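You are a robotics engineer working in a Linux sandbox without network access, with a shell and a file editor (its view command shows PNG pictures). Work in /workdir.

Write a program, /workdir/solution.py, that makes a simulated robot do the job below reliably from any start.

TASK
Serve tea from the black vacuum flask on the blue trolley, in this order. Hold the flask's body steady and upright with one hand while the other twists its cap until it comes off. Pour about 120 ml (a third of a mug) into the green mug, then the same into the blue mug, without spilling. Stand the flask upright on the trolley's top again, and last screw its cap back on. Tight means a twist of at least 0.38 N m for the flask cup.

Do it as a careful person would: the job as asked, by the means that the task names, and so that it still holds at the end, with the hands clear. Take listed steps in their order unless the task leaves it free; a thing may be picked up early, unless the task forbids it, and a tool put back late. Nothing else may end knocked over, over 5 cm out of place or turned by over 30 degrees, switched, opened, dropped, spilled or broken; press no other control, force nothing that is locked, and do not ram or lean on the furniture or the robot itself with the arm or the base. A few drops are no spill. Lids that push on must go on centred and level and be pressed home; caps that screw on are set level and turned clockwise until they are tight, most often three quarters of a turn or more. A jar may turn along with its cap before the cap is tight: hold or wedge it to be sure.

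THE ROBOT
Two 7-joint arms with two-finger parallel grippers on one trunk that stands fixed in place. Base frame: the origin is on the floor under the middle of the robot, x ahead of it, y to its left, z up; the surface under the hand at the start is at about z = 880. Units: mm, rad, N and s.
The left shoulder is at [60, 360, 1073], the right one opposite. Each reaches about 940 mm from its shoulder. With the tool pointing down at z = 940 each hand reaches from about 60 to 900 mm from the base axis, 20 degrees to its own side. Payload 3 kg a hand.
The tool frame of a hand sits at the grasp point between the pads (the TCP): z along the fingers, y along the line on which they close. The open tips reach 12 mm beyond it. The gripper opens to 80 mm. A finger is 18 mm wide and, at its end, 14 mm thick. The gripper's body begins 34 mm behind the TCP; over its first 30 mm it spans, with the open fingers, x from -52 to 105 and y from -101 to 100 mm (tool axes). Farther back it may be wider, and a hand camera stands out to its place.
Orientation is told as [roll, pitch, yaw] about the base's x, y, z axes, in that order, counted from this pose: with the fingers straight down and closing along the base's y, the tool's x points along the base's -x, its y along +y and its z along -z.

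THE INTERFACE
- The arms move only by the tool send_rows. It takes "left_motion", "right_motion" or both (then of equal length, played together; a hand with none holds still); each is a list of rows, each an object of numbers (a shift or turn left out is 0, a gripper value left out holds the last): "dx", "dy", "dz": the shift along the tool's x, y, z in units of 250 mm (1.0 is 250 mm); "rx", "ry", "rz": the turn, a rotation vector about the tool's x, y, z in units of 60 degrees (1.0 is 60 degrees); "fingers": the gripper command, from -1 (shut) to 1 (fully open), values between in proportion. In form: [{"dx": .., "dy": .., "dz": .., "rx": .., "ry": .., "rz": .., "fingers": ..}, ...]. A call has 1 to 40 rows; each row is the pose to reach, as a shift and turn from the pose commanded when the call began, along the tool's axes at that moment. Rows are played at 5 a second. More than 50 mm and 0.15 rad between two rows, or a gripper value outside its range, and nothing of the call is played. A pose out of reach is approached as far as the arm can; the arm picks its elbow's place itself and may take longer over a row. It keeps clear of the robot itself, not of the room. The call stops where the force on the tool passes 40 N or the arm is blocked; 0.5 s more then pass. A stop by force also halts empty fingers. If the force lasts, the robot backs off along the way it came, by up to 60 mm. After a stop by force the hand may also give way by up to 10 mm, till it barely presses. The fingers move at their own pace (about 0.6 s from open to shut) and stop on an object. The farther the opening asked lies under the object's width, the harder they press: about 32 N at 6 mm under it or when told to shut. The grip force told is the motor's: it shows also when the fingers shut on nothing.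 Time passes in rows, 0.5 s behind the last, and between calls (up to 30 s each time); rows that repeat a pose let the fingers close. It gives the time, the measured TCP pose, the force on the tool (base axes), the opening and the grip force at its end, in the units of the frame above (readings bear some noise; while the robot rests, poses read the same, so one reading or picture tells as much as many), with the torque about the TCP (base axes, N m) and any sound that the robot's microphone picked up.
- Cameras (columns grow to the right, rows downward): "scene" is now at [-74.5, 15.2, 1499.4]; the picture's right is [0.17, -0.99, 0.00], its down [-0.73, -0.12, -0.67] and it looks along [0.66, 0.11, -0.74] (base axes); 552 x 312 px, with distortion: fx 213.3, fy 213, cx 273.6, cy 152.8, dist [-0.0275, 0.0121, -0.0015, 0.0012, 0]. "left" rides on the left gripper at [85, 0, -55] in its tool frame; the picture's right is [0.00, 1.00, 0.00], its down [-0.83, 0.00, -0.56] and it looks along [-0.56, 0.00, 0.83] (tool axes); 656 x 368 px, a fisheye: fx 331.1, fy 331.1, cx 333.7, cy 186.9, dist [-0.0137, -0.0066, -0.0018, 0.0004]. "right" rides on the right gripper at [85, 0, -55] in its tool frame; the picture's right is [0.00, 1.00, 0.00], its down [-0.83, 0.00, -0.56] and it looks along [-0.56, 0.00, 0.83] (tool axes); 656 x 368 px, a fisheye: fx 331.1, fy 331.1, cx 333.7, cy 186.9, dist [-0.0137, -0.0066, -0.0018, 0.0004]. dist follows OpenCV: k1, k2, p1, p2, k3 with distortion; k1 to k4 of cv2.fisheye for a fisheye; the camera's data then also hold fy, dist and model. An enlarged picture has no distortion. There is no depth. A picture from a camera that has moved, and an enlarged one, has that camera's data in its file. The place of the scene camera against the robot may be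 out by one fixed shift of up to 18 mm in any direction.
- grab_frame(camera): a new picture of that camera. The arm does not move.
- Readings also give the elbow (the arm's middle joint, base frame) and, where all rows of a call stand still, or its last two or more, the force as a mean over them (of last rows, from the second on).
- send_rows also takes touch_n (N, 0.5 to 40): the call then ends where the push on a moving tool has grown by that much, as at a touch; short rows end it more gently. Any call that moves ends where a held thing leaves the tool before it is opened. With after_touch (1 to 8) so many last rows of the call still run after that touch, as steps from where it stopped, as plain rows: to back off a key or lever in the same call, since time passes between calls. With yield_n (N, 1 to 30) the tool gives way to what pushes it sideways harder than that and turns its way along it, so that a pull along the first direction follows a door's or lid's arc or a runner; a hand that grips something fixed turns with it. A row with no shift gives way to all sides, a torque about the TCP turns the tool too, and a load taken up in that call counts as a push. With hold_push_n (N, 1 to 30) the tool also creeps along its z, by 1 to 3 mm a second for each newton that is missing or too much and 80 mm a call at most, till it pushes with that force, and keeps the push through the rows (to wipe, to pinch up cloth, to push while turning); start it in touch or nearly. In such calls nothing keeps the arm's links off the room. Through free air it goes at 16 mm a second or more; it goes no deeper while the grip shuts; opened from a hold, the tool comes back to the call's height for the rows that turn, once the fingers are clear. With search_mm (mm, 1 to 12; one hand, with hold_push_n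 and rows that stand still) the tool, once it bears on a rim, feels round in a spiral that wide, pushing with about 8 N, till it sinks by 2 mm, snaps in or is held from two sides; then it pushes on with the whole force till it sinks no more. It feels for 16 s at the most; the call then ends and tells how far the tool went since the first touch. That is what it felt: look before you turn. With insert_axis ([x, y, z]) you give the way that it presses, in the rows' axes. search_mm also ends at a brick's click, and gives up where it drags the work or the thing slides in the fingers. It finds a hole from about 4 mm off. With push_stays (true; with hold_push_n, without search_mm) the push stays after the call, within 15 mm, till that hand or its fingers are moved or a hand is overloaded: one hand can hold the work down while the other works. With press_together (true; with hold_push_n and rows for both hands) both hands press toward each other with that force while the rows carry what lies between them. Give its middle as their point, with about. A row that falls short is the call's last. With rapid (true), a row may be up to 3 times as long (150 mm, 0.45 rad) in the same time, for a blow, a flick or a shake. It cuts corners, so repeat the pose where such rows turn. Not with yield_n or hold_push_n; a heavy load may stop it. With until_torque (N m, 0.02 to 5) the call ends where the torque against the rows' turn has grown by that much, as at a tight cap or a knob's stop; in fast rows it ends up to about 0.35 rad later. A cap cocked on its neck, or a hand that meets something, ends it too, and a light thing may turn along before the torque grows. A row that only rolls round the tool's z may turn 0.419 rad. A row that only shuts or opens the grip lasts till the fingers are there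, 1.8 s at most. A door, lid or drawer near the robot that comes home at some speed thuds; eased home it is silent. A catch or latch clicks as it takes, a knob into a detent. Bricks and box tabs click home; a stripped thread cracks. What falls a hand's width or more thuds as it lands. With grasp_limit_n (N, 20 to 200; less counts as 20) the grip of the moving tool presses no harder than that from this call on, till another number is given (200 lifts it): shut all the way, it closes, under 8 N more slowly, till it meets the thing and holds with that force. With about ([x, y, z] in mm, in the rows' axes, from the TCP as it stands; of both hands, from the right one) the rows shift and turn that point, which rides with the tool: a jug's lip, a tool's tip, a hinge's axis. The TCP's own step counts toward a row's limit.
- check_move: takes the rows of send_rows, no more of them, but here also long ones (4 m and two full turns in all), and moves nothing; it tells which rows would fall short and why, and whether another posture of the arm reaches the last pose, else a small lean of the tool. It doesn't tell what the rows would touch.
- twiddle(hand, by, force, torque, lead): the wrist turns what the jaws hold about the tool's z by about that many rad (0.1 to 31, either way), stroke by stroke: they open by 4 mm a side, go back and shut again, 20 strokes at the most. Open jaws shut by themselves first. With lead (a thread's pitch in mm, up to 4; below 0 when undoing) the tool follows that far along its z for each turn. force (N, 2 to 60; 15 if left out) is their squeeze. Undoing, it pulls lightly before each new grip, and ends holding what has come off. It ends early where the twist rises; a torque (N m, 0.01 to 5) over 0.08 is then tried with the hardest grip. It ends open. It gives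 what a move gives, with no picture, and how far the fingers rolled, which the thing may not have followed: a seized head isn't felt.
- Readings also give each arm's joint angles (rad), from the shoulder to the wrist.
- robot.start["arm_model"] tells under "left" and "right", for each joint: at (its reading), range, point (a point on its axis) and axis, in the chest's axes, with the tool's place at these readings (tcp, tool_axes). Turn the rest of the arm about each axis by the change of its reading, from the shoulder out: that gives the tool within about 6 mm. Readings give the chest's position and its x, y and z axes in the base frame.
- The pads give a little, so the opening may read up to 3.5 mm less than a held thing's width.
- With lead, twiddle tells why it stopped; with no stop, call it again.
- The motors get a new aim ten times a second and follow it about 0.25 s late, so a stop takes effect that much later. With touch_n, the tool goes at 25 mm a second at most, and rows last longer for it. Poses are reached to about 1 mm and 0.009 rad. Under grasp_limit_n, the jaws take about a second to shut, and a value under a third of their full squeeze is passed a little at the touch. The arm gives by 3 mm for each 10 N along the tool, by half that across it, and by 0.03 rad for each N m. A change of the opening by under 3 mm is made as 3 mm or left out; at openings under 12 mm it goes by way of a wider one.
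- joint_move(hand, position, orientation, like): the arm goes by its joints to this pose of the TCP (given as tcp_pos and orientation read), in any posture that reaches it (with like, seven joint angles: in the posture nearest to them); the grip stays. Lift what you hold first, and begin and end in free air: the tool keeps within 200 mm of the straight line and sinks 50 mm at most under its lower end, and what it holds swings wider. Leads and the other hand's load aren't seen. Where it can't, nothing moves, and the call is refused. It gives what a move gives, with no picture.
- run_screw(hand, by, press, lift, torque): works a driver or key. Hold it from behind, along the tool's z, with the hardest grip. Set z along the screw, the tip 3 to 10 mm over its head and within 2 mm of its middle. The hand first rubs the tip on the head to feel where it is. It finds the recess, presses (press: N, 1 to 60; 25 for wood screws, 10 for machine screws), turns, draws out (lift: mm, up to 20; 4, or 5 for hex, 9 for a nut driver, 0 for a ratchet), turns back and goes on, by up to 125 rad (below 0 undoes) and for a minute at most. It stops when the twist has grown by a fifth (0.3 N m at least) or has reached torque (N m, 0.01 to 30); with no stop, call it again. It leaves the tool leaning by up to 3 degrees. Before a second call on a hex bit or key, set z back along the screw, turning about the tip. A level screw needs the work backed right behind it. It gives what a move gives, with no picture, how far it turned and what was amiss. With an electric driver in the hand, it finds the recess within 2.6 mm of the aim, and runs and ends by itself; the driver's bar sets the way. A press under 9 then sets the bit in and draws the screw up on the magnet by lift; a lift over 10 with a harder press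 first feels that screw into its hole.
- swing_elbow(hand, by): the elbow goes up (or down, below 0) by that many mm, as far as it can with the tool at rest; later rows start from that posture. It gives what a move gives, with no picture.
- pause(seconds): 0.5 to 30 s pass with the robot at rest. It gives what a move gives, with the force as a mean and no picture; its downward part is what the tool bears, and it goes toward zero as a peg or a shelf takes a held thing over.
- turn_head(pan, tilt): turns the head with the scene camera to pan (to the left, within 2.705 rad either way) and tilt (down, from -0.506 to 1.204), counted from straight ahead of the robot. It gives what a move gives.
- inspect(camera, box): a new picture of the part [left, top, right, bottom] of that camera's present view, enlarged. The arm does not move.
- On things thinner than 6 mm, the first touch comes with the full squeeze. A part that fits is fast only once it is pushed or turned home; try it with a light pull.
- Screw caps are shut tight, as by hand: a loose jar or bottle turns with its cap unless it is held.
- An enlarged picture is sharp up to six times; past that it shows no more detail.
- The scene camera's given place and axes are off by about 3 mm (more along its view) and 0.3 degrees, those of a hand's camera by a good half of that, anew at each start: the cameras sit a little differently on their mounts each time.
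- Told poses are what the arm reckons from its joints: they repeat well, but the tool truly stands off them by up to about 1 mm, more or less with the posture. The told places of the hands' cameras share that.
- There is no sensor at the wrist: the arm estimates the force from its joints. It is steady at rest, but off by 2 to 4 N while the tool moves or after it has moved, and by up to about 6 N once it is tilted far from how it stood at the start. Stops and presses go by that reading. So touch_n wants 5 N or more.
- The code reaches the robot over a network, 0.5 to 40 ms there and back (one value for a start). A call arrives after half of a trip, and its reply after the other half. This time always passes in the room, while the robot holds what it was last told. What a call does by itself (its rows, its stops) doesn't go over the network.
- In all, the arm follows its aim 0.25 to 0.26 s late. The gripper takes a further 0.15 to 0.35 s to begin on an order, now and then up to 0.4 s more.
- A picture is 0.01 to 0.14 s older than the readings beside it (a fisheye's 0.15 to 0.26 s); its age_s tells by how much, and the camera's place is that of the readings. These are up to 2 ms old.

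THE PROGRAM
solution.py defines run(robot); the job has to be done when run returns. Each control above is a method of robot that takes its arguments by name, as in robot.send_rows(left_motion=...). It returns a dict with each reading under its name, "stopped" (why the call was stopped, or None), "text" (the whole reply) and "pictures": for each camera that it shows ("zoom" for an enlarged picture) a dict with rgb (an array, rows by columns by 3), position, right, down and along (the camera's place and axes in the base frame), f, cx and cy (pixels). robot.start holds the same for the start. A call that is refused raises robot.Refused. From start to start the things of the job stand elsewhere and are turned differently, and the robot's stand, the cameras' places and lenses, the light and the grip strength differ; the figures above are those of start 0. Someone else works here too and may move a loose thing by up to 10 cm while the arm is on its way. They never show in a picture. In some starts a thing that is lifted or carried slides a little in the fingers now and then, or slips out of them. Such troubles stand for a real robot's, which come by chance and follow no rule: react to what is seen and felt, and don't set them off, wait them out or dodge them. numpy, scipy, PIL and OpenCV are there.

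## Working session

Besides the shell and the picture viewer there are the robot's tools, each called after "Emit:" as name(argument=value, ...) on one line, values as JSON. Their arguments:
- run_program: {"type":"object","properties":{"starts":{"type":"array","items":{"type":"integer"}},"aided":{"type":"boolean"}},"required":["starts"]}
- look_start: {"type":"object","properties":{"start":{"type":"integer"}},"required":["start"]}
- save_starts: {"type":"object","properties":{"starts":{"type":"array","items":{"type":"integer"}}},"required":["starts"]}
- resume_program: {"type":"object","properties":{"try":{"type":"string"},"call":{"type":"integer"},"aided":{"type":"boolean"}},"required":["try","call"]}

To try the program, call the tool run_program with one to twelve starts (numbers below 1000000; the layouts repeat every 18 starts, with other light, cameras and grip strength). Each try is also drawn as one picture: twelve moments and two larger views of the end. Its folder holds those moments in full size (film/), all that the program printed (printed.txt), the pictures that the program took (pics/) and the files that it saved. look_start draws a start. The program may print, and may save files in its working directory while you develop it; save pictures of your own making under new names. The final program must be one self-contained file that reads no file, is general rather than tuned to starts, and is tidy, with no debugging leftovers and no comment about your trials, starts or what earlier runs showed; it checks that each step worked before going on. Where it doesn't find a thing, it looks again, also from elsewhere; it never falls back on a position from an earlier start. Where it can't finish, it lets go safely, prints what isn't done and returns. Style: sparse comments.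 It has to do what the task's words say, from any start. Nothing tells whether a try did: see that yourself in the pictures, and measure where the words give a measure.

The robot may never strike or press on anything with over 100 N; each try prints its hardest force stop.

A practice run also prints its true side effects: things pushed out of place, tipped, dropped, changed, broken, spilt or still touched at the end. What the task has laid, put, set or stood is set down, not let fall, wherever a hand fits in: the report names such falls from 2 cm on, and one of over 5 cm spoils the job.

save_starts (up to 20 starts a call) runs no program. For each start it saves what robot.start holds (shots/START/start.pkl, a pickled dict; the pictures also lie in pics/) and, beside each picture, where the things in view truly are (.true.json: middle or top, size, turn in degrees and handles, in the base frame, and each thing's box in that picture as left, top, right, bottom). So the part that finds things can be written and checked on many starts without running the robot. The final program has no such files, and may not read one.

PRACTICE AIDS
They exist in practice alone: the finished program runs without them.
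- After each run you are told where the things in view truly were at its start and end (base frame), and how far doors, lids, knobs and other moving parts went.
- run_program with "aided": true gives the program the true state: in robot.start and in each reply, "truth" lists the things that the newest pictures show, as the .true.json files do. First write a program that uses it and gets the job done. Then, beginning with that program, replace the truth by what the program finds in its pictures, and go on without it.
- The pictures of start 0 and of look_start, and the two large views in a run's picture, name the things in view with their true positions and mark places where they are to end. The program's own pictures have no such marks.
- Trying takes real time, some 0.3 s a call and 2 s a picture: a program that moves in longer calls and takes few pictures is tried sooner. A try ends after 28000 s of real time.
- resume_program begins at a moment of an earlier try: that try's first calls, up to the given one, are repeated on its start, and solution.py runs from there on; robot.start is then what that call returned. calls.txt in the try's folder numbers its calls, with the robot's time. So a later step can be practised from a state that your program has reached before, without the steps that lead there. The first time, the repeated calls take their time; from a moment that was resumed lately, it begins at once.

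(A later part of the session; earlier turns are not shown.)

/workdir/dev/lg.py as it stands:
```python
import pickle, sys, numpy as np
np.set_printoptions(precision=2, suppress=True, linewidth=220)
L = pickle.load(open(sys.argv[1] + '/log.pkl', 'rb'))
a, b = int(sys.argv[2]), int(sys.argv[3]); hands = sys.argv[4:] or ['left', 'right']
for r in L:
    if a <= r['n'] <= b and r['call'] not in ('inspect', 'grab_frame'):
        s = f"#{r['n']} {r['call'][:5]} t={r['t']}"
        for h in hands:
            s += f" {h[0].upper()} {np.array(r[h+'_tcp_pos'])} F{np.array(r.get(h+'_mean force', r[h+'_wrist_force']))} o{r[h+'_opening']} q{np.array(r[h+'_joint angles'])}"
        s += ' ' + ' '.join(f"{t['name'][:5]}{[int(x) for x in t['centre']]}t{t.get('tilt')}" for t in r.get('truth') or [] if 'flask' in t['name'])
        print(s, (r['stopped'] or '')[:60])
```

Emit:
run_program(starts=[3,5,6,8,10,12,13,16], aided=true)

```text
start 3: the program ran to its end; ended at 217 s after 264 calls; force stops 0; side effects: none; picture: runs/015_start3/film.png
truly, at the start (base frame, mm): vacuum flask middle [480.0, -142.0, 1002.0], turned -141.0 degrees; enamel mug middle [394.0, 139.0, 923.0], turned -175.0 degrees; enamel mug middle [773.0, 71.0, 923.0], turned -28.0 degrees; hoist trolley top top [650.0, 30.0, 883.0], turned 90.0 degrees; flask cup middle [480.0, -142.0, 1102.0], turned -141.0 degrees
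truly, at the end (base frame, mm): vacuum flask middle [480.0, -123.0, 1002.0], turned -142.0 degrees; enamel mug middle [394.0, 139.0, 923.0], turned -175.0 degrees; enamel mug middle [773.0, 71.0, 923.0], turned -28.0 degrees; hoist trolley top top [650.0, 30.0, 883.0], turned 90.0 degrees; flask cup middle [755.0, -147.0, 914.0], turned -179.0 degrees
The green mug: 119 ml
The blue mug: 128 ml
Could not screw the cap on: the left hand was held up (stopped in row 8 (left hand): the held thing left the tool; the commanded pose is now the measured one)
Not done: screw the cap on

start 5: the program ran to its end; ended at 294 s after 296 calls; force stops 0; side effects: none; picture: runs/015_start5/film.png
truly, at the start (base frame, mm): vacuum flask middle [396.0, -183.0, 1002.0], turned 63.0 degrees; enamel mug middle [510.0, 123.0, 923.0], turned 42.0 degrees; enamel mug middle [746.0, -16.0, 923.0], turned 139.0 degrees; hoist trolley top top [650.0, -20.0, 883.0], turned 90.0 degrees; flask cup middle [396.0, -183.0, 1102.0], turned 63.0 degrees
truly, at the end (base frame, mm): vacuum flask middle [439.0, -183.0, 1002.0], turned 38.0 degrees; enamel mug middle [510.0, 123.0, 923.0], turned 42.0 degrees; enamel mug middle [746.0, -16.0, 923.0], turned 139.0 degrees; hoist trolley top top [650.0, -20.0, 883.0], turned 90.0 degrees; flask cup middle [439.0, -183.0, 1102.0], turned 169.0 degrees
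The green mug: 135 ml
The blue mug: 120 ml
Cap: turned 331 degrees, tightened with 0.70 N m
Tea is served.

start 6: the program ran to its end; ended at 106 s after 82 calls; force stops 0; side effects: none; picture: runs/015_start6/film.png
truly, at the start (base frame, mm): vacuum flask middle [451.0, -213.0, 1002.0], turned -78.0 degrees; enamel mug middle [503.0, -80.0, 923.0], turned -81.0 degrees; enamel mug middle [655.0, -189.0, 923.0], turned -123.0 degrees; hoist trolley top top [600.0, -20.0, 883.0], turned 90.0 degrees; flask cup middle [451.0, -213.0, 1102.0], turned -78.0 degrees
truly, at the end (base frame, mm): vacuum flask middle [443.0, -158.0, 1002.0], turned 103.0 degrees; enamel mug middle [503.0, -80.0, 923.0], turned -81.0 degrees; enamel mug middle [655.0, -189.0, 923.0], turned -123.0 degrees; hoist trolley top top [600.0, -20.0, 883.0], turned 90.0 degrees; flask cup middle [382.0, 27.0, 914.0], turned 138.0 degrees
Could not pour into the green mug: the flask has left the hand
Could not stand the flask: the flask has left the hand
Could not take the left hand away: the left hand was held up (stopped in row 5 (left hand): the held thing left the tool; the commanded pose is now the measured one)
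Not done: pour into the green mug; pour into the blue mug; stand the flask; screw the cap on; take the left hand away

start 8: the program ran to its end; ended at 154 s after 192 calls; force stops 0; side effects: none; picture: runs/015_start8/film.png
truly, at the start (base frame, mm): vacuum flask middle [435.0, -159.0, 1002.0], turned 123.0 degrees; enamel mug middle [520.0, -25.0, 923.0], turned -91.0 degrees; enamel mug middle [411.0, 124.0, 923.0], turned -94.0 degrees; hoist trolley top top [600.0, -20.0, 883.0], turned 90.0 degrees; flask cup middle [435.0, -159.0, 1102.0], turned 123.0 degrees
truly, at the end (base frame, mm): vacuum flask middle [435.0, -159.0, 1002.0], turned 116.0 degrees; enamel mug middle [520.0, -25.0, 923.0], turned -91.0 degrees; enamel mug middle [411.0, 124.0, 923.0], turned -94.0 degrees; hoist trolley top top [600.0, -20.0, 883.0], turned 90.0 degrees; flask cup middle [435.0, -159.0, 1106.0], turned -148.0 degrees
The green mug: 0 ml
Could not pour into the green mug: the amount is not right
Could not screw the cap on: the cap has left the hand
Not done: pour into the green mug; pour into the blue mug; screw the cap on

start 10: the program ran to its end; ended at 247 s after 278 calls; force stops 0; side effects: none; picture: runs/015_start10/film.png
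truly, at the start (base frame, mm): vacuum flask middle [538.0, -221.0, 1002.0], turned 152.0 degrees; enamel mug middle [555.0, 77.0, 923.0], turned 3.0 degrees; enamel mug middle [699.0, -56.0, 923.0], turned -10.0 degrees; hoist trolley top top [600.0, -70.0, 883.0], turned 90.0 degrees; flask cup middle [538.0, -221.0, 1102.0], turned 152.0 degrees
truly, at the end (base frame, mm): vacuum flask middle [498.0, -202.0, 1002.0], turned 151.0 degrees; enamel mug middle [555.0, 77.0, 923.0], turned 3.0 degrees; enamel mug middle [699.0, -56.0, 923.0], turned -10.0 degrees; hoist trolley top top [600.0, -70.0, 883.0], turned 90.0 degrees; flask cup middle [498.0, -202.0, 1102.0], turned -96.0 degrees
The green mug: 119 ml
The blue mug: 122 ml
Cap: turned 329 degrees, tightened with 0.62 N m
Tea is served.

start 12: the program ran to its end; ended at 286 s after 305 calls; force stops 0; side effects: none; picture: runs/015_start12/film.png
truly, at the start (base frame, mm): vacuum flask middle [501.0, -172.0, 1002.0], turned -107.0 degrees; enamel mug middle [552.0, 89.0, 923.0], turned 79.0 degrees; enamel mug middle [876.0, 93.0, 923.0], turned -148.0 degrees; hoist trolley top top [650.0, -20.0, 883.0], turned 90.0 degrees; flask cup middle [501.0, -172.0, 1102.0], turned -107.0 degrees
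truly, at the end (base frame, mm): vacuum flask middle [501.0, -170.0, 1002.0], turned -108.0 degrees; enamel mug middle [552.0, 89.0, 923.0], turned 79.0 degrees; enamel mug middle [876.0, 93.0, 923.0], turned -148.0 degrees; hoist trolley top top [650.0, -20.0, 883.0], turned 90.0 degrees; flask cup middle [501.0, -170.0, 1102.0], turned 0.0 degrees
The green mug: 119 ml
Could not pour into the blue mug: the left hand was held up (out of reach)
Cap: turned 292 degrees, tightened with 0.63 N m
Not done: pour into the blue mug

start 13: the program ran to its end; ended at 265 s after 281 calls; force stops 0; side effects: none; picture: runs/015_start13/film.png
truly, at the start (base frame, mm): vacuum flask middle [556.0, -123.0, 1002.0], turned 86.0 degrees; enamel mug middle [379.0, 114.0, 923.0], turned -44.0 degrees; enamel mug middle [719.0, 205.0, 923.0], turned -169.0 degrees; hoist trolley top top [600.0, 30.0, 883.0], turned 90.0 degrees; flask cup middle [556.0, -123.0, 1102.0], turned 86.0 degrees
truly, at the end (base frame, mm): vacuum flask middle [556.0, -122.0, 1002.0], turned 89.0 degrees; enamel mug middle [379.0, 114.0, 923.0], turned -44.0 degrees; enamel mug middle [719.0, 205.0, 923.0], turned -169.0 degrees; hoist trolley top top [600.0, 30.0, 883.0], turned 90.0 degrees; flask cup middle [556.0, -122.0, 1102.0], turned -160.0 degrees
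The green mug: 121 ml
The blue mug: 120 ml
Cap: turned 327 degrees, tightened with 0.62 N m
Tea is served.

start 16: the program ran to its end; ended at 280 s after 312 calls; force stops 0; side effects: none; picture: runs/015_start16/film.png
truly, at the start (base frame, mm): vacuum flask middle [538.0, -232.0, 1002.0], turned 10.0 degrees; enamel mug middle [333.0, -23.0, 923.0], turned 4.0 degrees; enamel mug middle [720.0, 97.0, 923.0], turned 5.0 degrees; hoist trolley top top [550.0, -70.0, 883.0], turned 90.0 degrees; flask cup middle [538.0, -232.0, 1102.0], turned 10.0 degrees
truly, at the end (base frame, mm): vacuum flask middle [497.0, -191.0, 1002.0], turned 12.0 degrees; enamel mug middle [333.0, -23.0, 923.0], turned 4.0 degrees; enamel mug middle [720.0, 97.0, 923.0], turned 5.0 degrees; hoist trolley top top [550.0, -70.0, 883.0], turned 90.0 degrees; flask cup middle [497.0, -191.0, 1102.0], turned 112.0 degrees
truly, parts that move: hoist trolley top drawer slides from 0 (shut) to 396 (open) mm: 0 at the start, 0 to 0 on the way, 0 at the end
The green mug: 115 ml
The blue mug: 120 ml
Cap: turned 333 degrees, tightened with 0.59 N m
Tea is served.
```

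```bash
cd /workdir/runs; f() { grep -v " tilt [0-9.]* ml\|mugs_in\|find_mugs" $1/dev.txt | cut -c1-190; }; echo == 3; f 015_start3 | tail -42; echo == 6; f 015_start6 | tail -32
```

```text
== 3
#82 t=93.0 > pour_portion
   #85 t=94.2 flask_in_hand = ([0.   0.19 5.  ], [-1.    0.   -0.01], 0.75)
#98 t=99.8 > aim_lip
   #100 t=100.8 flask_in_hand = ([ 0.   -0.19  6.  ], [-1. -0.  0.], 0.77)
   #101 t=100.8 mouth_shift = [ 3.  0. -6.]
   #101 t=100.8 aim_lip = Pour[90. 45.]
   #144 t=120.7 pour_portion = 118.57
#146 t=127.0 > fill
   #150 t=129.2 flask_in_hand = ([ 0.   -0.    5.75], [-1. -0. -0.], 0.70)
   #150 t=129.2 plan_pour = (Pour[20. 45.], ..)
#150 t=129.2 > carry
   #163 t=141.6 carry = True
#165 t=142.6 > carry
   #172 t=149.3 carry = True
   #172 t=149.3 plan_view = (-1.40, ([ 742.99  172.22 1223.17], ..))
#175 t=152.5 > pour_portion
   #178 t=153.6 flask_in_hand = ([ 0.   -0.1   5.63], [-1. -0. -0.], 0.67)
#179 t=156.8 > aim_lip
   #181 t=157.9 flask_in_hand = ([ 0.   -0.38  6.76], [-1.   -0.01  0.01], 0.61)
   #182 t=157.9 mouth_shift = None
   #182 t=157.9 aim_lip = Pour[20. 45.]
   #229 t=179.4 pour_portion = 127.98
#231 t=184.4 > stand_flask
   #235 t=186.6 flask_in_hand = ([0.   0.19 5.  ], [-1.    0.01 -0.02], 0.73)
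   #235 t=186.6 plan_stand = ([ 479.49 -121.96  883.91], ..)
#235 t=186.6 > carry
   #243 t=194.1 carry = True
#245 t=195.2 > put_down
   #247 t=196.3 flask_in_hand = ([0.   0.1  5.37], [-1.    0.   -0.01], 0.85)
      #249 send_rows t=199.4 STOP stopped in row 8 (right hand): the force on the tool changed by as much as was asked; the commanded pose now lies on the
      #250 send_rows t=200.4 STOP stopped in row 2 (right hand): the force on the tool changed by as much as was asked; the commanded pose now lies on the
#251 t=201.7 > close_on_flask
   #253 t=202.7 flask_in_hand = ([ 0.   -0.38  4.75], [-1.   -0.   -0.01], 0.77)
      #256 t=206.2 HELD vacuum flask [ 1.91 -0.18  4.9 ] tilt 0 at [ 480. -123. 1002.] open 71.0 force 36.4
   #256 t=206.2 close_on_flask = True
#256 t=206.2 > seat_cap
      #257 send_rows t=208.3 STOP stopped in row 8 (left hand): the held thing left the tool; the commanded pose is now the measured one
      #257 TEXT heard: thud
      #257 t=208.3 MOVED flask cup [ 651.  189. 1337.] -> [ 754. -147.  915.] yaw -180.0 tilt 1; L [525.7, -39.5, 1236.5] R [479.6, -128.1, 1004.0]
#257 ! seat_cap Unfinished('the left hand was held up (stopped in row 8 (left hand): the held thing left the tool; the commanded pose is now the measured one)')
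#257 t=208.3 > clear_left
#259 t=210.5 > clear_right
== 6
   #21 t=20.1 flask_ahead = [ 452.25 -209.    884.95]
   #25 t=23.4 flask_ahead = [ 451.25 -211.25  884.95]
#27 t=27.3 > close_on_flask
   #29 t=28.3 flask_in_hand = ([ 0.    1.01 13.23], [-1.   -0.01  0.  ], 0.71)
      #31 t=30.8 HELD vacuum flask [ 3.1  -0.13  4.91] tilt 0 at [ 451. -213. 1002.] open 72.4 force 28.3
   #31 t=30.8 close_on_flask = True
   #31 t=30.8 reach_for_flask = [ 451.25 -211.25  884.95]
#34 t=37.3 > twist_off
      #37 t=40.7 HELD flask cup [0.49 0.39 7.7 ] tilt 0 at [ 451. -213. 1102.] open 72.4 force 27.5
      #47 t=55.8 HELD flask cup [ 0.49 -0.46  7.8 ] tilt 0 at [ 451. -213. 1104.] open 72.4 force 28.3
      #51 send_rows t=63.4 STOP stopped in row 9 (left hand): the held thing left the tool; the commanded pose is now the measured one
      #51 t=63.4 MOVED flask cup [ 450. -213. 1111.] -> [ 451. -213. 1106.] yaw 23.0 tilt 0; L [451.3, -212.1, 1183.5] R [451.2, -218.6, 1005.0]
      #56 t=74.6 HELD flask cup [ 1.08 -0.03  5.7 ] tilt 0 at [ 451. -213. 1106.] open 72.1 force 27.8
      #58 send_rows t=79.9 STOP stopped in row 13 (right hand): the held thing left the tool; the commanded pose is now the measured one
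      #58 t=79.9 MOVED vacuum flask [ 451. -213. 1002.] -> [ 446. -182. 1006.] yaw 99.0 tilt 11; L [454.9, -199.9, 1118.1] R [452.2, -231.4, 1001.5]
      #58 t=79.9 HELD flask cup [ 8.95  0.27 10.11] tilt 11 at [ 446. -201. 1108.] open 72.6 force 27.7
      #60 t=82.9 MOVED vacuum flask [ 446. -182. 1006.] -> [ 444. -158. 1002.] yaw 103.0 tilt 0; L [449.7, -213.0, 1185.7] R [450.9, -228.0, 1002.7]
   #62 t=83.9 cap_hangs_low = False
#64 t=88.7 > fill
   #66 t=89.7 plan_view = (-2.27, ([ 591.98   47.37 1300.53], ..))
#72 ! fill Unfinished('the flask has left the hand')
#72 t=95.8 > stand_flask
   #74 t=96.8 plan_view = (-2.27, ([ 593.     45.88 1300.53], ..))
#80 ! stand_flask Unfinished('the flask has left the hand')
#80 t=102.8 > clear_left
#80 t=102.8 > lay_cap_down
      #82 send_rows t=105.7 STOP stopped in row 5 (left hand): the held thing left the tool; the commanded pose is now the measured one
      #82 TEXT heard: thud
      #82 t=105.7 MOVED flask cup [ 499.   90. 1212.] -> [382.  27. 914.] yaw 138.0 tilt 180; L [499.1, 81.4, 1132.8] R [451.2, -228.1, 1002.5]
#82 ! lay_cap_down Unfinished('the left hand was held up (stopped in row 5 (left hand): the held thing left the tool; the commanded pose is now the measured one)')
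#82 ! clear_left Unfinished('the left hand was held up (stopped in row 5 (left hand): the held thing left the tool; the commanded pose is now the measured one)')
#82 t=105.7 > clear_right
```

```bash
cd /workdir/runs; f() { grep -v "mugs_in\|find_mugs" $1/dev.txt | cut -c1-190; }; echo == 8; f 015_start8 | tail -n +14 | awk '!/ml 0 rate 0/ || NR%6==0'; echo == 12; f 015_start12 | grep -v " tilt [0-9.]* ml" | tail -n +14
```

```text
== 8
   #14 t=10.4 plan_grasp = (1.75, 210.00)
   #21 t=19.9 flask_ahead = [ 436.75 -156.    884.3 ]
   #24 t=22.7 flask_ahead = [ 435.5  -158.75  884.3 ]
#26 t=26.4 > close_on_flask
   #28 t=27.4 flask_in_hand = ([ 0.    0.97 14.04], [-1. -0. -0.], 0.68)
      #30 t=30.4 HELD vacuum flask [ 2.5  -0.05  5.57] tilt 0 at [ 435. -159. 1002.] open 71.6 force 27.3
   #30 t=30.4 close_on_flask = True
   #30 t=30.4 reach_for_flask = [ 435.5  -158.75  884.3 ]
#35 t=38.1 > twist_off
      #38 t=41.4 HELD flask cup [ 0.08 -0.21  6.3 ] tilt 0 at [ 435. -159. 1102.] open 72.2 force 26.7
      #46 t=54.3 HELD flask cup [0.35 0.25 6.7 ] tilt 0 at [ 435. -160. 1104.] open 72.2 force 27.1
      #50 send_rows t=61.4 STOP stopped in row 7 (left hand): the held thing left the tool; the commanded pose is now the measured one
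      #50 t=61.4 MOVED flask cup [ 435. -159. 1111.] -> [ 435. -160. 1106.] yaw -139.0 tilt 0; L [434.6, -159.0, 1162.9] R [436.1, -164.6, 1004.4]
   #52 t=62.4 cap_hangs_low = False
#54 t=66.8 > fill
   #58 t=69.0 flask_in_hand = ([ 0.   -0.    4.75], [-1.  0.  0.], 0.70)
   #58 t=69.0 plan_pour = (Pour[60. 45.], ..)
#58 t=69.0 > carry
      #59 t=71.2 MOVED flask cup [ 435. -160. 1106.] -> [ 435. -160. 1122.] yaw -139.0 tilt 0; L [601.1, 142.9, 1341.9] R [435.6, -164.9, 1021.2]
      #60 t=72.1 MOVED flask cup [ 435. -160. 1122.] -> [ 426. -172. 1127.] yaw -136.0 tilt 0; L [601.4, 142.9, 1341.6] R [427.1, -177.5, 1025.4]
      #61 t=73.0 MOVED flask cup [ 426. -172. 1127.] -> [ 415. -186. 1127.] yaw -134.0 tilt 0; L [601.4, 142.9, 1341.7] R [416.2, -190.8, 1026.3]
      #62 t=73.7 MOVED flask cup [ 415. -186. 1127.] -> [ 415. -187. 1121.] yaw -134.0 tilt 0; L [601.3, 142.9, 1341.9] R [415.9, -191.1, 1020.4]
   #62 t=73.7 carry = True
#64 t=74.7 > carry
      #65 t=75.7 MOVED flask cup [ 415. -187. 1121.] -> [ 429. -162. 1126.] yaw -134.0 tilt 7; L [601.2, 142.8, 1342.1] R [424.3, -178.0, 1026.5]
      #66 t=76.6 MOVED flask cup [ 429. -162. 1126.] -> [ 441. -138. 1124.] yaw -134.0 tilt 14; L [601.3, 142.8, 1341.9] R [430.7, -164.4, 1027.3]
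      #67 t=77.5 MOVED flask cup [ 441. -138. 1124.] -> [ 456. -116. 1120.] yaw -135.0 tilt 22; L [601.2, 142.8, 1342.1] R [438.6, -152.9, 1027.7]
      #68 t=78.4 MOVED flask cup [ 456. -116. 1120.] -> [ 467.  -95. 1113.] yaw -136.0 tilt 28; L [601.3, 142.8, 1341.9] R [445.4, -141.1, 1025.9]
      #69 t=79.3 MOVED flask cup [ 467.  -95. 1113.] -> [ 480.  -74. 1102.] yaw -137.0 tilt 36; L [601.3, 142.8, 1341.8] R [451.6, -129.6, 1022.1]
      #70 t=80.2 MOVED flask cup [ 480.  -74. 1102.] -> [ 490.  -56. 1088.] yaw -139.0 tilt 43; L [601.2, 142.9, 1342.0] R [457.3, -119.1, 1016.3]
      #71 t=81.1 MOVED flask cup [ 490.  -56. 1088.] -> [ 500.  -39. 1067.] yaw -141.0 tilt 50; L [601.1, 142.9, 1342.1] R [463.0, -110.2, 1005.6]
   #71 t=81.1 carry = True
   #71 t=81.1 plan_view = (-1.40, ([ 502.47   84.56 1223.56], ..))
#74 t=83.6 > pour_portion
   #77 t=84.8 flask_in_hand = ([0.   0.27 4.62], [-1.  0.  0.], 0.67)
   #79 t=85.7 tilt 50.0 ml 0 rate 0 step 4.00
      #80 t=86.4 MOVED flask cup [ 500.  -39. 1067.] -> [ 500.  -41. 1057.] yaw -143.0 tilt 54; L [503.3, 84.4, 1223.5] R [461.8, -115.5, 1001.1]
      #82 t=87.2 HELD vacuum flask [ 5.31 -0.43  8.32] tilt 56 at [ 455. -116.  988.] open 71.0 force 25.5
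      #82 t=87.2 MOVED flask cup [ 500.  -41. 1057.] -> [ 499.  -43. 1046.] yaw -144.0 tilt 56; L [503.1, 84.5, 1223.6] R [460.4, -117.7, 996.1]
      #84 t=87.9 MOVED flask cup [ 499.  -43. 1046.] -> [ 501.  -44. 1034.] yaw -146.0 tilt 60; L [503.2, 84.4, 1223.6] R [459.7, -120.3, 990.6]
      #90 t=90.1 MOVED flask cup [ 501.  -44. 1034.] -> [ 501.  -41. 1029.] yaw -153.0 tilt 68; L [503.2, 84.5, 1223.5] R [457.2, -122.4, 998.0]
#90 t=90.1 > aim_lip
   #92 t=91.1 flask_in_hand = ([ 0.   -0.63  9.25], [-1.   -0.   -0.02], 0.63)
   #93 t=91.1 mouth_shift = None
   #93 t=91.1 aim_lip = Pour[60. 45.]
   #100 t=93.7 tilt 75.0 ml 0 rate 0 step 1.00
      #101 t=94.4 MOVED flask cup [ 501.  -41. 1029.] -> [ 505.  -41. 1024.] yaw -163.0 tilt 75; L [503.2, 84.5, 1223.5] R [460.6, -125.9, 1004.1]
      #107 t=96.6 MOVED flask cup [ 505.  -41. 1024.] -> [ 505.  -39. 1019.] yaw -168.0 tilt 77; L [503.2, 84.4, 1223.5] R [460.6, -124.7, 1003.6]
   #108 t=96.6 tilt 79.0 ml 0 rate 0 step 1.00
      #115 t=99.5 MOVED flask cup [ 505.  -39. 1019.] -> [ 505.  -38. 1015.] yaw -179.0 tilt 82; L [503.2, 84.4, 1223.5] R [461.5, -124.1, 1007.3]
   #118 t=100.3 tilt 84.0 ml 0 rate 0 step 1.00
      #129 t=104.7 MOVED flask cup [ 505.  -38. 1015.] -> [ 506.  -35. 1012.] yaw 154.0 tilt 89; L [503.2, 84.6, 1223.6] R [461.4, -121.9, 1016.0]
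   #140 t=108.3 tilt 95.0 ml 0 rate 0 step 1.00
      #143 t=110.0 MOVED flask cup [ 506.  -35. 1012.] -> [ 509.  -32. 1014.] yaw 127.0 tilt 96; L [503.1, 84.5, 1223.6] R [464.6, -117.6, 1029.4]
   #150 t=112.2 tilt 100.0 ml 0 rate 0 step 1.00
      #155 t=114.4 MOVED flask cup [ 509.  -32. 1014.] -> [ 510.  -28. 1016.] yaw 110.0 tilt 102; L [503.1, 84.5, 1223.5] R [467.0, -112.2, 1041.0]
      #158 t=116.4 MOVED flask cup [ 510.  -28. 1016.] -> [ 508.  -35. 1012.] yaw 146.0 tilt 91; L [503.3, 84.4, 1223.5] R [464.1, -121.2, 1019.0]
      #161 t=121.2 MOVED flask cup [ 508.  -35. 1012.] -> [ 500.  -47. 1068.] yaw -140.0 tilt 49; L [503.2, 84.4, 1223.5] R [465.6, -115.7, 1008.5]
   #161 t=121.2 pour_portion = 0.00
      #163 t=126.8 MOVED flask cup [ 500.  -47. 1068.] -> [ 415. -191. 1118.] yaw -134.0 tilt 2; L [603.4, 140.5, 1342.8] R [417.5, -195.7, 1020.8]
#163 ! fill Unfinished('the amount is not right')
#163 t=126.8 > stand_flask
   #167 t=128.8 flask_in_hand = ([0.   0.16 7.5 ], [-1.    0.01 -0.05], 0.65)
   #167 t=128.8 plan_stand = ([ 434.98 -159.1   884.3 ], ..)
#167 t=128.8 > carry
      #168 t=130.0 MOVED flask cup [ 415. -191. 1118.] -> [ 417. -186. 1120.] yaw -136.0 tilt 2; L [603.5, 140.5, 1342.8] R [419.6, -190.9, 1022.7]
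      #169 t=130.9 MOVED flask cup [ 417. -186. 1120.] -> [ 424. -174. 1119.] yaw -141.0 tilt 1; L [603.3, 140.4, 1342.8] R [426.1, -181.5, 1022.0]
      #170 t=131.8 HELD vacuum flask [10.05  0.42  8.93] tilt 0 at [ 432. -163. 1012.] open 71.0 force 25.3
      #170 t=131.8 MOVED flask cup [ 424. -174. 1119.] -> [ 432. -163. 1116.] yaw -146.0 tilt 0; L [603.5, 140.4, 1342.8] R [432.8, -171.5, 1022.4]
      #171 t=132.5 MOVED flask cup [ 432. -163. 1116.] -> [ 434. -157. 1115.] yaw -148.0 tilt 1; L [603.5, 140.5, 1342.9] R [434.6, -166.9, 1021.8]
   #171 t=132.5 carry = True
#173 t=133.5 > put_down
   #175 t=134.6 flask_in_hand = ([0.  0.  7.5], [-1.   -0.   -0.04], 0.77)
      #177 send_rows t=137.0 STOP stopped in row 5 (right hand): the force on the tool changed by as much as was asked; the commanded pose now lies on the
      #177 t=137.0 MOVED flask cup [ 434. -157. 1115.] -> [ 436. -158. 1106.] yaw -148.0 tilt 0; L [603.4, 140.6, 1342.8] R [435.6, -166.4, 1012.3]
      #178 send_rows t=138.0 STOP stopped in row 2 (right hand): the force on the tool changed by as much as was asked; the commanded pose now lies on the
#179 t=139.1 > close_on_flask
   #181 t=140.1 flask_in_hand = ([0.   0.41 6.37], [-1.    0.01 -0.04], 0.82)
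      #185 t=144.5 HELD vacuum flask [1.82 0.48 5.5 ] tilt 0 at [ 435. -159. 1002.] open 71.0 force 26.9
   #185 t=144.5 close_on_flask = True
#185 t=144.5 > clear_left
#187 t=146.9 > clear_right
== 12
   #14 t=10.9 plan_grasp = (1.57, 210.00)
   #21 t=20.2 flask_ahead = [ 501.5  -166.25  884.89]
   #24 t=23.3 flask_ahead = [ 501.25 -170.25  884.89]
#26 t=27.1 > close_on_flask
   #28 t=28.1 flask_in_hand = ([ 0.    0.68 13.21], [-1. -0.  0.], 0.82)
      #30 t=31.5 HELD vacuum flask [ 3.2  -0.51  4.9 ] tilt 0 at [ 501. -172. 1002.] open 72.5 force 39.0
   #30 t=31.5 close_on_flask = True
   #30 t=31.5 reach_for_flask = [ 501.25 -170.25  884.89]
#33 t=38.2 > twist_off
      #36 t=42.1 HELD flask cup [ 0.58 -0.17  7.6 ] tilt 0 at [ 501. -172. 1102.] open 71.8 force 39.0
      #44 t=55.5 HELD flask cup [0.08 0.37 8.1 ] tilt 0 at [ 500. -172. 1104.] open 71.0 force 39.1
   #50 t=64.3 cap_hangs_low = False
#53 t=69.8 > fill
   #57 t=72.0 flask_in_hand = ([0.   0.31 5.62], [-1.  0.  0.], 0.78)
   #57 t=72.0 plan_pour = (Pour[50. 45.], ..)
#57 t=72.0 > carry
   #64 t=79.8 carry = True
#66 t=80.8 > carry
   #73 t=87.7 carry = True
   #73 t=87.7 plan_view = (-1.57, ([ 549.63  169.04 1224.15], ..))
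#76 t=90.7 > pour_portion
   #79 t=92.0 flask_in_hand = ([0.   0.1  4.87], [-1.    0.   -0.02], 0.66)
#92 t=98.0 > aim_lip
   #94 t=99.0 flask_in_hand = ([0.   0.38 5.25], [-1.    0.01 -0.04], 0.54)
   #95 t=99.0 mouth_shift = [-1.   0.  -1.5]
   #95 t=99.0 aim_lip = Pour[50. 45.]
   #140 t=121.3 pour_portion = 118.57
#142 t=126.8 > fill
   #146 t=128.9 flask_in_hand = ([0.   0.28 4.88], [-1.    0.01 -0.05], 0.80)
   #146 t=128.9 plan_pour = (Pour[100. -60.], ..)
#146 t=128.9 > carry
   #168 t=151.2 carry = True
#170 t=152.2 > carry
   #177 t=159.1 carry = True
   #177 t=159.1 plan_view = (-0.52, ([ 805.4   149.56 1224.15], ..))
#180 t=162.7 > pour_portion
   #183 t=164.0 flask_in_hand = ([0.   0.56 5.26], [-1.    0.01 -0.04], 0.68)
#184 t=167.2 > aim_lip
   #186 t=168.2 flask_in_hand = ([0.   0.38 5.5 ], [-1.    0.01 -0.04], 0.81)
   #187 t=168.2 mouth_shift = None
   #187 t=168.2 aim_lip = Pour[100. -60.]
   #228 t=188.3 pour_portion = 120.92
#231 ! fill Unfinished('the left hand was held up (out of reach)')
#231 t=192.1 > stand_flask
   #235 t=194.3 flask_in_hand = ([0.   0.37 5.25], [-1.    0.01 -0.05], 0.66)
   #235 t=194.3 plan_stand = ([ 500.47 -171.4   884.89], ..)
#235 t=194.3 > carry
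   #254 t=212.3 carry = True
#256 t=213.3 > put_down
   #258 t=214.5 flask_in_hand = ([0.   0.28 4.87], [-1.    0.01 -0.05], 0.81)
      #260 send_rows t=217.3 STOP stopped in row 6 (right hand): the force on the tool changed by as much as was asked; the commanded pose now lies on the
      #261 send_rows t=218.3 STOP stopped in row 2 (right hand): the force on the tool changed by as much as was asked; the commanded pose now lies on the
#262 t=219.6 > close_on_flask
   #264 t=220.7 flask_in_hand = ([ 0.   -0.    4.75], [-1.    0.01 -0.05], 0.84)
      #268 t=225.2 HELD vacuum flask [3.5  0.19 4.9 ] tilt 0 at [ 501. -171. 1002.] open 72.4 force 39.4
   #268 t=225.2 close_on_flask = True
#268 t=225.2 > seat_cap
      #272 send_rows t=236.0 STOP stopped in row 21 (left hand): the force on the tool changed by as much as was asked; the commanded pose now lies on the
   #272 t=236.0 seat_cap = ([ 502.4  -170.7  1108.89], ..)
#272 t=236.0 > twist_on
      #277 t=253.0 HELD flask cup [ 0.23 -0.04  7.  ] tilt 0 at [ 502. -171. 1103.] open 71.8 force 38.7
      #278 send_rows t=254.4 STOP stopped in row 5 (left hand): the torque grew by the amount asked; the commanded pose is now the measured one
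      #294 t=270.6 HELD flask cup [ 0.73 -0.34  8.3 ] tilt 0 at [ 502. -171. 1102.] open 72.2 force 38.3
      #295 send_rows t=273.2 STOP stopped in row 11 (left hand): the torque grew by the amount asked; the commanded pose is now the measured one
   #298 t=276.0 twist_on = True
#298 t=276.0 > clear_left
#300 t=279.4 > clear_right
   #305 t=286.1 flask_ahead = [ 501.43 -167.93  885.5 ]
```

```bash
cd /workdir/runs; f() { grep -v " tilt [0-9.]* ml\|mugs_in\|find_mugs\|flask_in_hand\|plan_" $1/dev.txt | cut -c1-190; }; for k in 5 10 13 16; do echo == $k; f 015_start$k | grep "HELD\|MOVED\|STOP\|TEXT\|False\|hangs\|mouth" | tail -n +3; done
```

```text
== 5
      #46 t=56.2 HELD flask cup [-0.1  -0.92  8.69] tilt 0 at [ 396. -182. 1104.] open 71.4 force 33.2
   #52 t=65.2 cap_hangs_low = False
      #53 t=67.3 HELD flask cup [2.19 0.66 8.7 ] tilt 0 at [ 398. -182. 1176.] open 70.7 force 30.6
   #100 t=105.0 mouth_shift = [-1.  3.  1.]
      #183 t=154.4 HELD vacuum flask [ 9.32 -0.55  7.53] tilt 7 at [ 463.  -74. 1017.] open 70.7 force 28.7
      #207 t=177.4 HELD vacuum flask [12.63 -0.5   9.94] tilt 86 at [ 618.  -49. 1006.] open 71.0 force 29.6
   #210 t=178.5 mouth_shift = None
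      #263 send_rows t=218.0 STOP stopped in row 4 (right hand): the force on the tool changed by as much as was asked; the commanded pose now lies on the
      #264 send_rows t=219.0 STOP stopped in row 2 (right hand): the force on the tool changed by as much as was asked; the commanded pose now lies on the
      #271 t=226.5 HELD vacuum flask [2.82 0.14 4.29] tilt 0 at [ 438. -183. 1002.] open 71.0 force 33.3
      #275 send_rows t=234.8 STOP stopped in row 9 (left hand): the force on the tool changed by as much as was asked; the commanded pose now lies on the 
      #276 TEXT the left tool went since the first touch: [2.6, -4.5, 0.4]
      #277 send_rows t=255.8 STOP stopped in row 2 (left hand): the force on the tool changed by as much as was asked; the commanded pose now lies on the 
      #282 t=271.6 HELD flask cup [2.18 0.03 7.31] tilt 1 at [ 440. -186. 1103.] open 71.4 force 33.0
      #283 send_rows t=278.1 STOP stopped in row 20 (left hand): the torque grew by the amount asked; the commanded pose is now the measured one
== 10
      #36 t=34.4 MOVED flask cup [ 538. -221. 1118.] -> [ 518. -211. 1124.] yaw 152.0 tilt 0; L [612.5, 95.6, 1342.9] R [518.5, -217.0, 1026.7]
      #37 t=35.3 MOVED flask cup [ 518. -211. 1124.] -> [ 498. -201. 1122.] yaw 151.0 tilt 0; L [612.5, 95.5, 1343.0] R [498.4, -207.0, 1024.6]
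      #43 t=39.1 MOVED flask cup [ 498. -201. 1122.] -> [ 497. -201. 1118.] yaw 152.0 tilt 0; L [612.3, 95.6, 1343.1] R [497.5, -207.6, 1021.4]
      #44 send_rows t=41.0 STOP stopped in row 7 (right hand): the force on the tool changed by as much as was asked; the commanded pose now lies on the
      #44 t=41.0 MOVED flask cup [ 497. -201. 1118.] -> [ 498. -201. 1102.] yaw 152.0 tilt 0; L [612.4, 95.6, 1343.0] R [498.0, -207.7, 1004.6]
      #45 send_rows t=42.0 STOP stopped in row 2 (right hand): the force on the tool changed by as much as was asked; the commanded pose now lies on the
      #50 t=47.3 HELD vacuum flask [ 2.6  -0.13  6.  ] tilt 0 at [ 498. -202. 1002.] open 72.7 force 37.3
      #56 t=57.1 HELD flask cup [-0.28 -0.19  6.9 ] tilt 0 at [ 498. -202. 1102.] open 72.4 force 37.4
      #64 t=70.1 HELD flask cup [-0.6   0.01  7.2 ] tilt 0 at [ 498. -202. 1104.] open 72.0 force 37.2
   #70 t=78.6 cap_hangs_low = False
   #115 t=111.5 mouth_shift = [0. 2. 1.]
   #193 t=161.6 mouth_shift = [0. 3. 1.]
      #251 send_rows t=196.7 STOP stopped in row 6 (right hand): the force on the tool changed by as much as was asked; the commanded pose now lies on the
      #252 send_rows t=197.7 STOP stopped in row 2 (right hand): the force on the tool changed by as much as was asked; the commanded pose now lies on the
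      #257 t=203.2 HELD vacuum flask [1.92 0.28 6.09] tilt 0 at [ 498. -201. 1002.] open 72.5 force 36.7
      #261 send_rows t=213.3 STOP stopped in row 20 (left hand): the force on the tool changed by as much as was asked; the commanded pose now lies on the
      #267 t=229.1 HELD flask cup [-0.41 -0.36  7.8 ] tilt 0 at [ 498. -202. 1103.] open 72.4 force 37.5
      #268 send_rows t=233.6 STOP stopped in row 20 (left hand): the torque grew by the amount asked; the commanded pose is now the measured one
== 13
      #47 t=56.9 HELD flask cup [ 1.01 -0.16  7.3 ] tilt 0 at [ 557. -122. 1104.] open 72.2 force 41.0
   #53 t=65.7 cap_hangs_low = False
      #95 t=100.8 HELD vacuum flask [ 2.99 -0.65  6.47] tilt 68 at [368.  -5. 991.] open 71.0 force 38.1
   #100 t=102.6 mouth_shift = [-1. -3. -4.]
   #186 t=166.0 mouth_shift = [ 2. -2.  0.]
      #252 send_rows t=211.5 STOP stopped in row 8 (right hand): the force on the tool changed by as much as was asked; the commanded pose now lies on the
      #253 send_rows t=212.5 STOP stopped in row 2 (right hand): the force on the tool changed by as much as was asked; the commanded pose now lies on the
      #260 t=218.7 HELD vacuum flask [ 2.2  -0.01  4.  ] tilt 0 at [ 556. -123. 1002.] open 71.0 force 40.8
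      #264 send_rows t=229.4 STOP stopped in row 21 (left hand): the force on the tool changed by as much as was asked; the commanded pose now lies on the
      #269 t=244.9 HELD flask cup [0.29 0.35 6.3 ] tilt 0 at [ 556. -122. 1103.] open 72.2 force 40.5
      #270 send_rows t=251.4 STOP stopped in row 19 (left hand): the torque grew by the amount asked; the commanded pose is now the measured one
== 16
      #36 t=34.8 MOVED flask cup [ 537. -232. 1118.] -> [ 522. -216. 1122.] yaw 10.0 tilt 0; L [549.3, 86.3, 1343.0] R [522.1, -221.5, 1027.0]
      #37 t=35.8 MOVED flask cup [ 522. -216. 1122.] -> [ 506. -199. 1121.] yaw 10.0 tilt 0; L [549.3, 86.3, 1343.0] R [505.7, -204.1, 1025.9]
      #38 t=36.7 MOVED flask cup [ 506. -199. 1121.] -> [ 498. -192. 1120.] yaw 10.0 tilt 0; L [549.2, 86.4, 1343.1] R [497.6, -197.2, 1024.1]
      #44 send_rows t=41.8 STOP stopped in row 6 (right hand): the force on the tool changed by as much as was asked; the commanded pose now lies on the
      #44 t=41.8 MOVED flask cup [ 498. -192. 1120.] -> [ 498. -191. 1102.] yaw 10.0 tilt 0; L [549.1, 86.4, 1343.1] R [498.6, -196.1, 1006.1]
      #45 send_rows t=42.8 STOP stopped in row 2 (right hand): the force on the tool changed by as much as was asked; the commanded pose now lies on the
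      #50 t=47.6 HELD vacuum flask [4.3 0.3 4.4] tilt 0 at [ 498. -192. 1002.] open 71.8 force 30.1
      #57 t=58.4 HELD flask cup [-0.24  0.44  7.6 ] tilt 0 at [ 498. -191. 1102.] open 71.5 force 30.2
      #65 t=71.6 HELD flask cup [ 0.18 -0.07  9.7 ] tilt 0 at [ 498. -191. 1104.] open 72.2 force 29.7
   #71 t=80.4 cap_hangs_low = False
      #91 t=100.0 HELD vacuum flask [10.62 -0.11  6.24] tilt 14 at [ 319. -202. 1019.] open 70.8 force 28.2
   #118 t=116.2 mouth_shift = [ -1.  -1. -12.]
      #150 t=129.1 HELD vacuum flask [11.31  0.15  8.82] tilt 82 at [ 316. -150. 1004.] open 70.8 force 28.5
   #208 t=179.0 mouth_shift = [-1.   3.   3.5]
      #210 t=180.1 HELD vacuum flask [10.43  0.42 12.59] tilt 74 at [591.  33. 999.] open 70.8 force 26.9
      #272 t=216.9 HELD vacuum flask [13.76 -0.16 12.94] tilt 5 at [ 511.  -98. 1021.] open 70.8 force 27.2
      #283 send_rows t=226.3 STOP stopped in row 6 (right hand): the force on the tool changed by as much as was asked; the commanded pose now lies on the
      #284 send_rows t=227.3 STOP stopped in row 2 (right hand): the force on the tool changed by as much as was asked; the commanded pose now lies on the
      #289 t=233.8 HELD vacuum flask [3.61 0.28 5.49] tilt 0 at [ 498. -192. 1002.] open 71.0 force 29.9
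      #294 send_rows t=245.5 STOP stopped in row 21 (left hand): the force on the tool changed by as much as was asked; the commanded pose now lies on the
      #299 t=261.2 HELD flask cup [ 0.18 -0.31  8.  ] tilt 0 at [ 498. -192. 1103.] open 71.0 force 29.4
      #300 send_rows t=265.9 STOP stopped in row 21 (left hand): the torque grew by the amount asked; the commanded pose is now the measured one
```

```bash
cd /workdir; python3 dev/lg.py runs/015_start6 47 62 | sed 's/ q\[[^]]*\]//g'; python3 dev/lg.py runs/015_start6 78 83 left| sed 's/ q\[[^]]*\]//g'; python3 dev/lg.py runs/015_start8 47 53 left| sed 's/ q\[[^]]*\]//g'; python3 dev/lg.py runs/015_start12 226 233 left
```

```text
#47 send_ t=55.8 L [ 450.3 -213.1 1111.8] F[ 1.   -0.55  2.03] o72.4 R [ 451.2 -218.6 1005. ] F[-4.19 -0.22  4.26] o72.4 vacuu[451, -213, 1002]t0 flask[451, -213, 1104]t0 
#48 send_ t=57.1 L [ 450.2 -213.3 1111.9] F[ 0.7 -0.6  0.9] o72.4 R [ 451.2 -218.6 1005. ] F[-4.4 -0.5  4.2] o72.4 vacuu[451, -213, 1002]t0 flask[451, -213, 1104]t0 
#49 send_ t=60.2 L [ 450.9 -212.8 1113.3] F[0.3 0.1 0.8] o72.4 R [ 451.2 -218.5 1005. ] F[-0.9 -1.   4.6] o72.4 vacuu[451, -213, 1002]t0 flask[450, -213, 1106]t1 
#50 send_ t=61.1 L [ 450.6 -212.8 1118.7] F[ 0.  -0.2  0.5] o72.4 R [ 451.2 -218.6 1005. ] F[-1.  -1.1  4.5] o72.4 vacuu[451, -213, 1002]t0 flask[450, -213, 1111]t1 
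#51 send_ t=63.4 L [ 451.3 -212.1 1183.5] F[0.6 0.5 1.5] o47.8 R [ 451.2 -218.6 1005. ] F[-1.  -1.3  4.5] o72.4 vacuu[451, -213, 1002]t0 flask[451, -213, 1106]t0 stopped in row 9 (left hand): the held thing left the tool; 
#52 send_ t=65.1 L [ 451.3 -212.1 1183.8] F[0.55 0.52 1.61] o79.9 R [ 451.2 -218.6 1005. ] F[-0.91 -1.23  4.56] o72.4 vacuu[451, -213, 1002]t0 flask[451, -213, 1106]t0 
#53 send_ t=69.2 L [ 450.1 -212.5 1112.5] F[ 0.1 -0.4  2.7] o79.9 R [ 451.2 -218.6 1005. ] F[-0.9 -1.3  4.5] o72.4 vacuu[451, -213, 1002]t0 flask[451, -213, 1106]t0 
#54 send_ t=72.1 L [ 450.9 -212.7 1112.9] F[0.7 0.1 1.1] o79.9 R [ 451.2 -218.6 1005. ] F[-2.  -0.1  2.1] o72.4 vacuu[451, -213, 1002]t0 flask[451, -213, 1106]t0 
#55 send_ t=72.8 L [ 450.9 -211.8 1111.5] F[0.3 0.  1.4] o79.9 R [ 451.2 -218.6 1005. ] F[-2.5 -0.6  2.1] o72.4 vacuu[451, -213, 1002]t0 flask[451, -213, 1106]t0 
#56 send_ t=74.6 L [ 450.1 -212.4 1111.7] F[-0.2  -0.18  1.09] o72.1 R [ 451.3 -218.3 1005. ] F[-1.06  0.55  1.88] o72.4 vacuu[451, -213, 1002]t0 flask[451, -213, 1106]t0 
#57 send_ t=75.9 L [ 450.2 -212.4 1111.9] F[-0.3 -1.9  1.5] o71.6 R [ 451.5 -218.1 1005.3] F[ 2.4 -0.6  4.5] o72.4 vacuu[451, -213, 1002]t0 flask[451, -213, 1106]t0 
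#58 send_ t=79.9 L [ 454.9 -199.9 1118.1] F[-0.6  5.3  3.1] o72.6 R [ 452.2 -231.4 1001.5] F[ 0.1 -5.2 -0.3] o0.0 vacuu[446, -182, 1006]t11 flask[446, -201, 1108]t11 stopped in row 13 (right hand): the held thing left the tool
#59 send_ t=80.8 L [ 455.1 -201.9 1123.1] F[0.4 3.8 0.9] o72.6 R [ 452.  -231.3 1001.9] F[-0.2 -6.8  0.6] o0.0 vacuu[446, -181, 1006]t11 flask[446, -203, 1113]t10 
#60 send_ t=82.9 L [ 449.7 -213.  1185.7] F[ 0.6  0.1 -0.5] o72.6 R [ 450.9 -228.  1002.7] F[ 1.  -0.7  3.8] o0.0 vacuu[444, -158, 1002]t0 flask[441, -215, 1175]t6 
#61 pause t=83.9 L [ 449.7 -213.1 1185.3] F[ 1.01  0.52 -0.56] o72.6 R [ 450.9 -228.1 1002.7] F[ 0.97 -0.77  3.71] o0.0 vacuu[443, -158, 1002]t0 flask[441, -215, 1175]t6 
#78 send_ t=101.8 L [ 599.   158.7 1343.4] F[ 1.3 -0.2 -0.4] o72.4 vacuu[443, -158, 1002]t0 flask[599, 167, 1333]t6 
#79 pause t=102.8 L [ 599.5  158.4 1343.2] F[ 1.1  -0.33  0.03] o72.4 vacuu[443, -158, 1002]t0 flask[600, 167, 1333]t6 
#81 send_ t=104.4 L [ 498.3   81.6 1222.5] F[-1.2 -0.4  1.5] o72.4 vacuu[443, -158, 1002]t0 flask[499, 90, 1212]t6 
#82 send_ t=105.7 L [ 499.1   81.4 1132.8] F[ 0.5 -1.5  1.7] o43.2 vacuu[443, -158, 1002]t0 flask[382, 27, 914]t180 stopped in row 5 (left hand): the held thing left the tool; 
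#47 send_ t=55.8 L [ 434.9 -159.7 1110.9] F[ 0.4 -1.7 -1.1] o72.2 vacuu[435, -160, 1002]t0 flask[435, -160, 1104]t0 
#48 send_ t=58.9 L [ 435.3 -159.4 1113.4] F[ 1.2 -2.1 -1.7] o72.2 vacuu[435, -160, 1002]t0 flask[435, -159, 1107]t0 
#49 send_ t=59.8 L [ 435.3 -159.7 1117.8] F[-0.2 -1.5 -1.9] o72.2 vacuu[435, -160, 1002]t0 flask[435, -159, 1111]t0 
#50 send_ t=61.4 L [ 434.6 -159.  1162.9] F[1.2 0.1 0. ] o62.3 vacuu[435, -160, 1002]t0 flask[435, -160, 1106]t0 stopped in row 7 (left hand): the held thing left the tool; 
#51 pause t=62.4 L [ 434.7 -159.1 1162.4] F[ 1.44 -0.67 -0.59] o0.0 vacuu[435, -160, 1002]t0 flask[435, -160, 1106]t0 
#53 send_ t=64.3 L [ 434.3 -159.7 1162.7] F[ 0.7 -1.5 -2.4] o0.0 vacuu[435, -160, 1002]t0 flask[435, -160, 1106]t0 
#226 pause t=185.7 L [ 805.   149.6 1223.8] F[ 0.76  0.19 -1.28] o70.6 q[ 0.29  0.63 -0.06  0.85  0.12  1.36 -0.29] vacuu[911, -30, 998]t78 flask[806, 149, 1216]t18 
#228 send_ t=188.3 L [ 805.2  149.5 1223.9] F[ 0.8 -0.2 -1.1] o70.6 q[ 0.29  0.63 -0.06  0.85  0.12  1.36 -0.29] vacuu[908, -15, 1003]t50 flask[806, 149, 1216]t18 
#229 send_ t=190.7 L [ 687.   144.9 1319.7] F[ 0.2 -0.5  1. ] o70.6 q[ 0.29  0.63  0.06  0.49  0.02  1.96 -1.03] vacuu[909, -15, 1003]t50 flask[687, 146, 1312]t4 
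#230 send_ t=191.4 L [ 679.7  144.8 1324.2] F[-1.1  0.5 -0.2] o70.6 q[ 0.3   0.65  0.06  0.45  0.01  2.   -1.06] vacuu[909, -15, 1003]t50 flask[680, 146, 1316]t4 
#231 send_ t=192.1 L [ 673.1  145.5 1327.8] F[-0.3 -0.3 -1.5] o70.6 q[ 0.3   0.61  0.06  0.49  0.01  2.   -1.11] vacuu[909, -15, 1002]t50 flask[673, 147, 1320]t3 
#232 pause t=193.1 L [ 673.2  145.1 1328. ] F[-0.08 -0.67 -1.44] o70.6 q[ 0.3   0.61  0.06  0.49  0.01  2.   -1.1 ] vacuu[908, -15, 1003]t50 flask[673, 146, 1320]t3 
```

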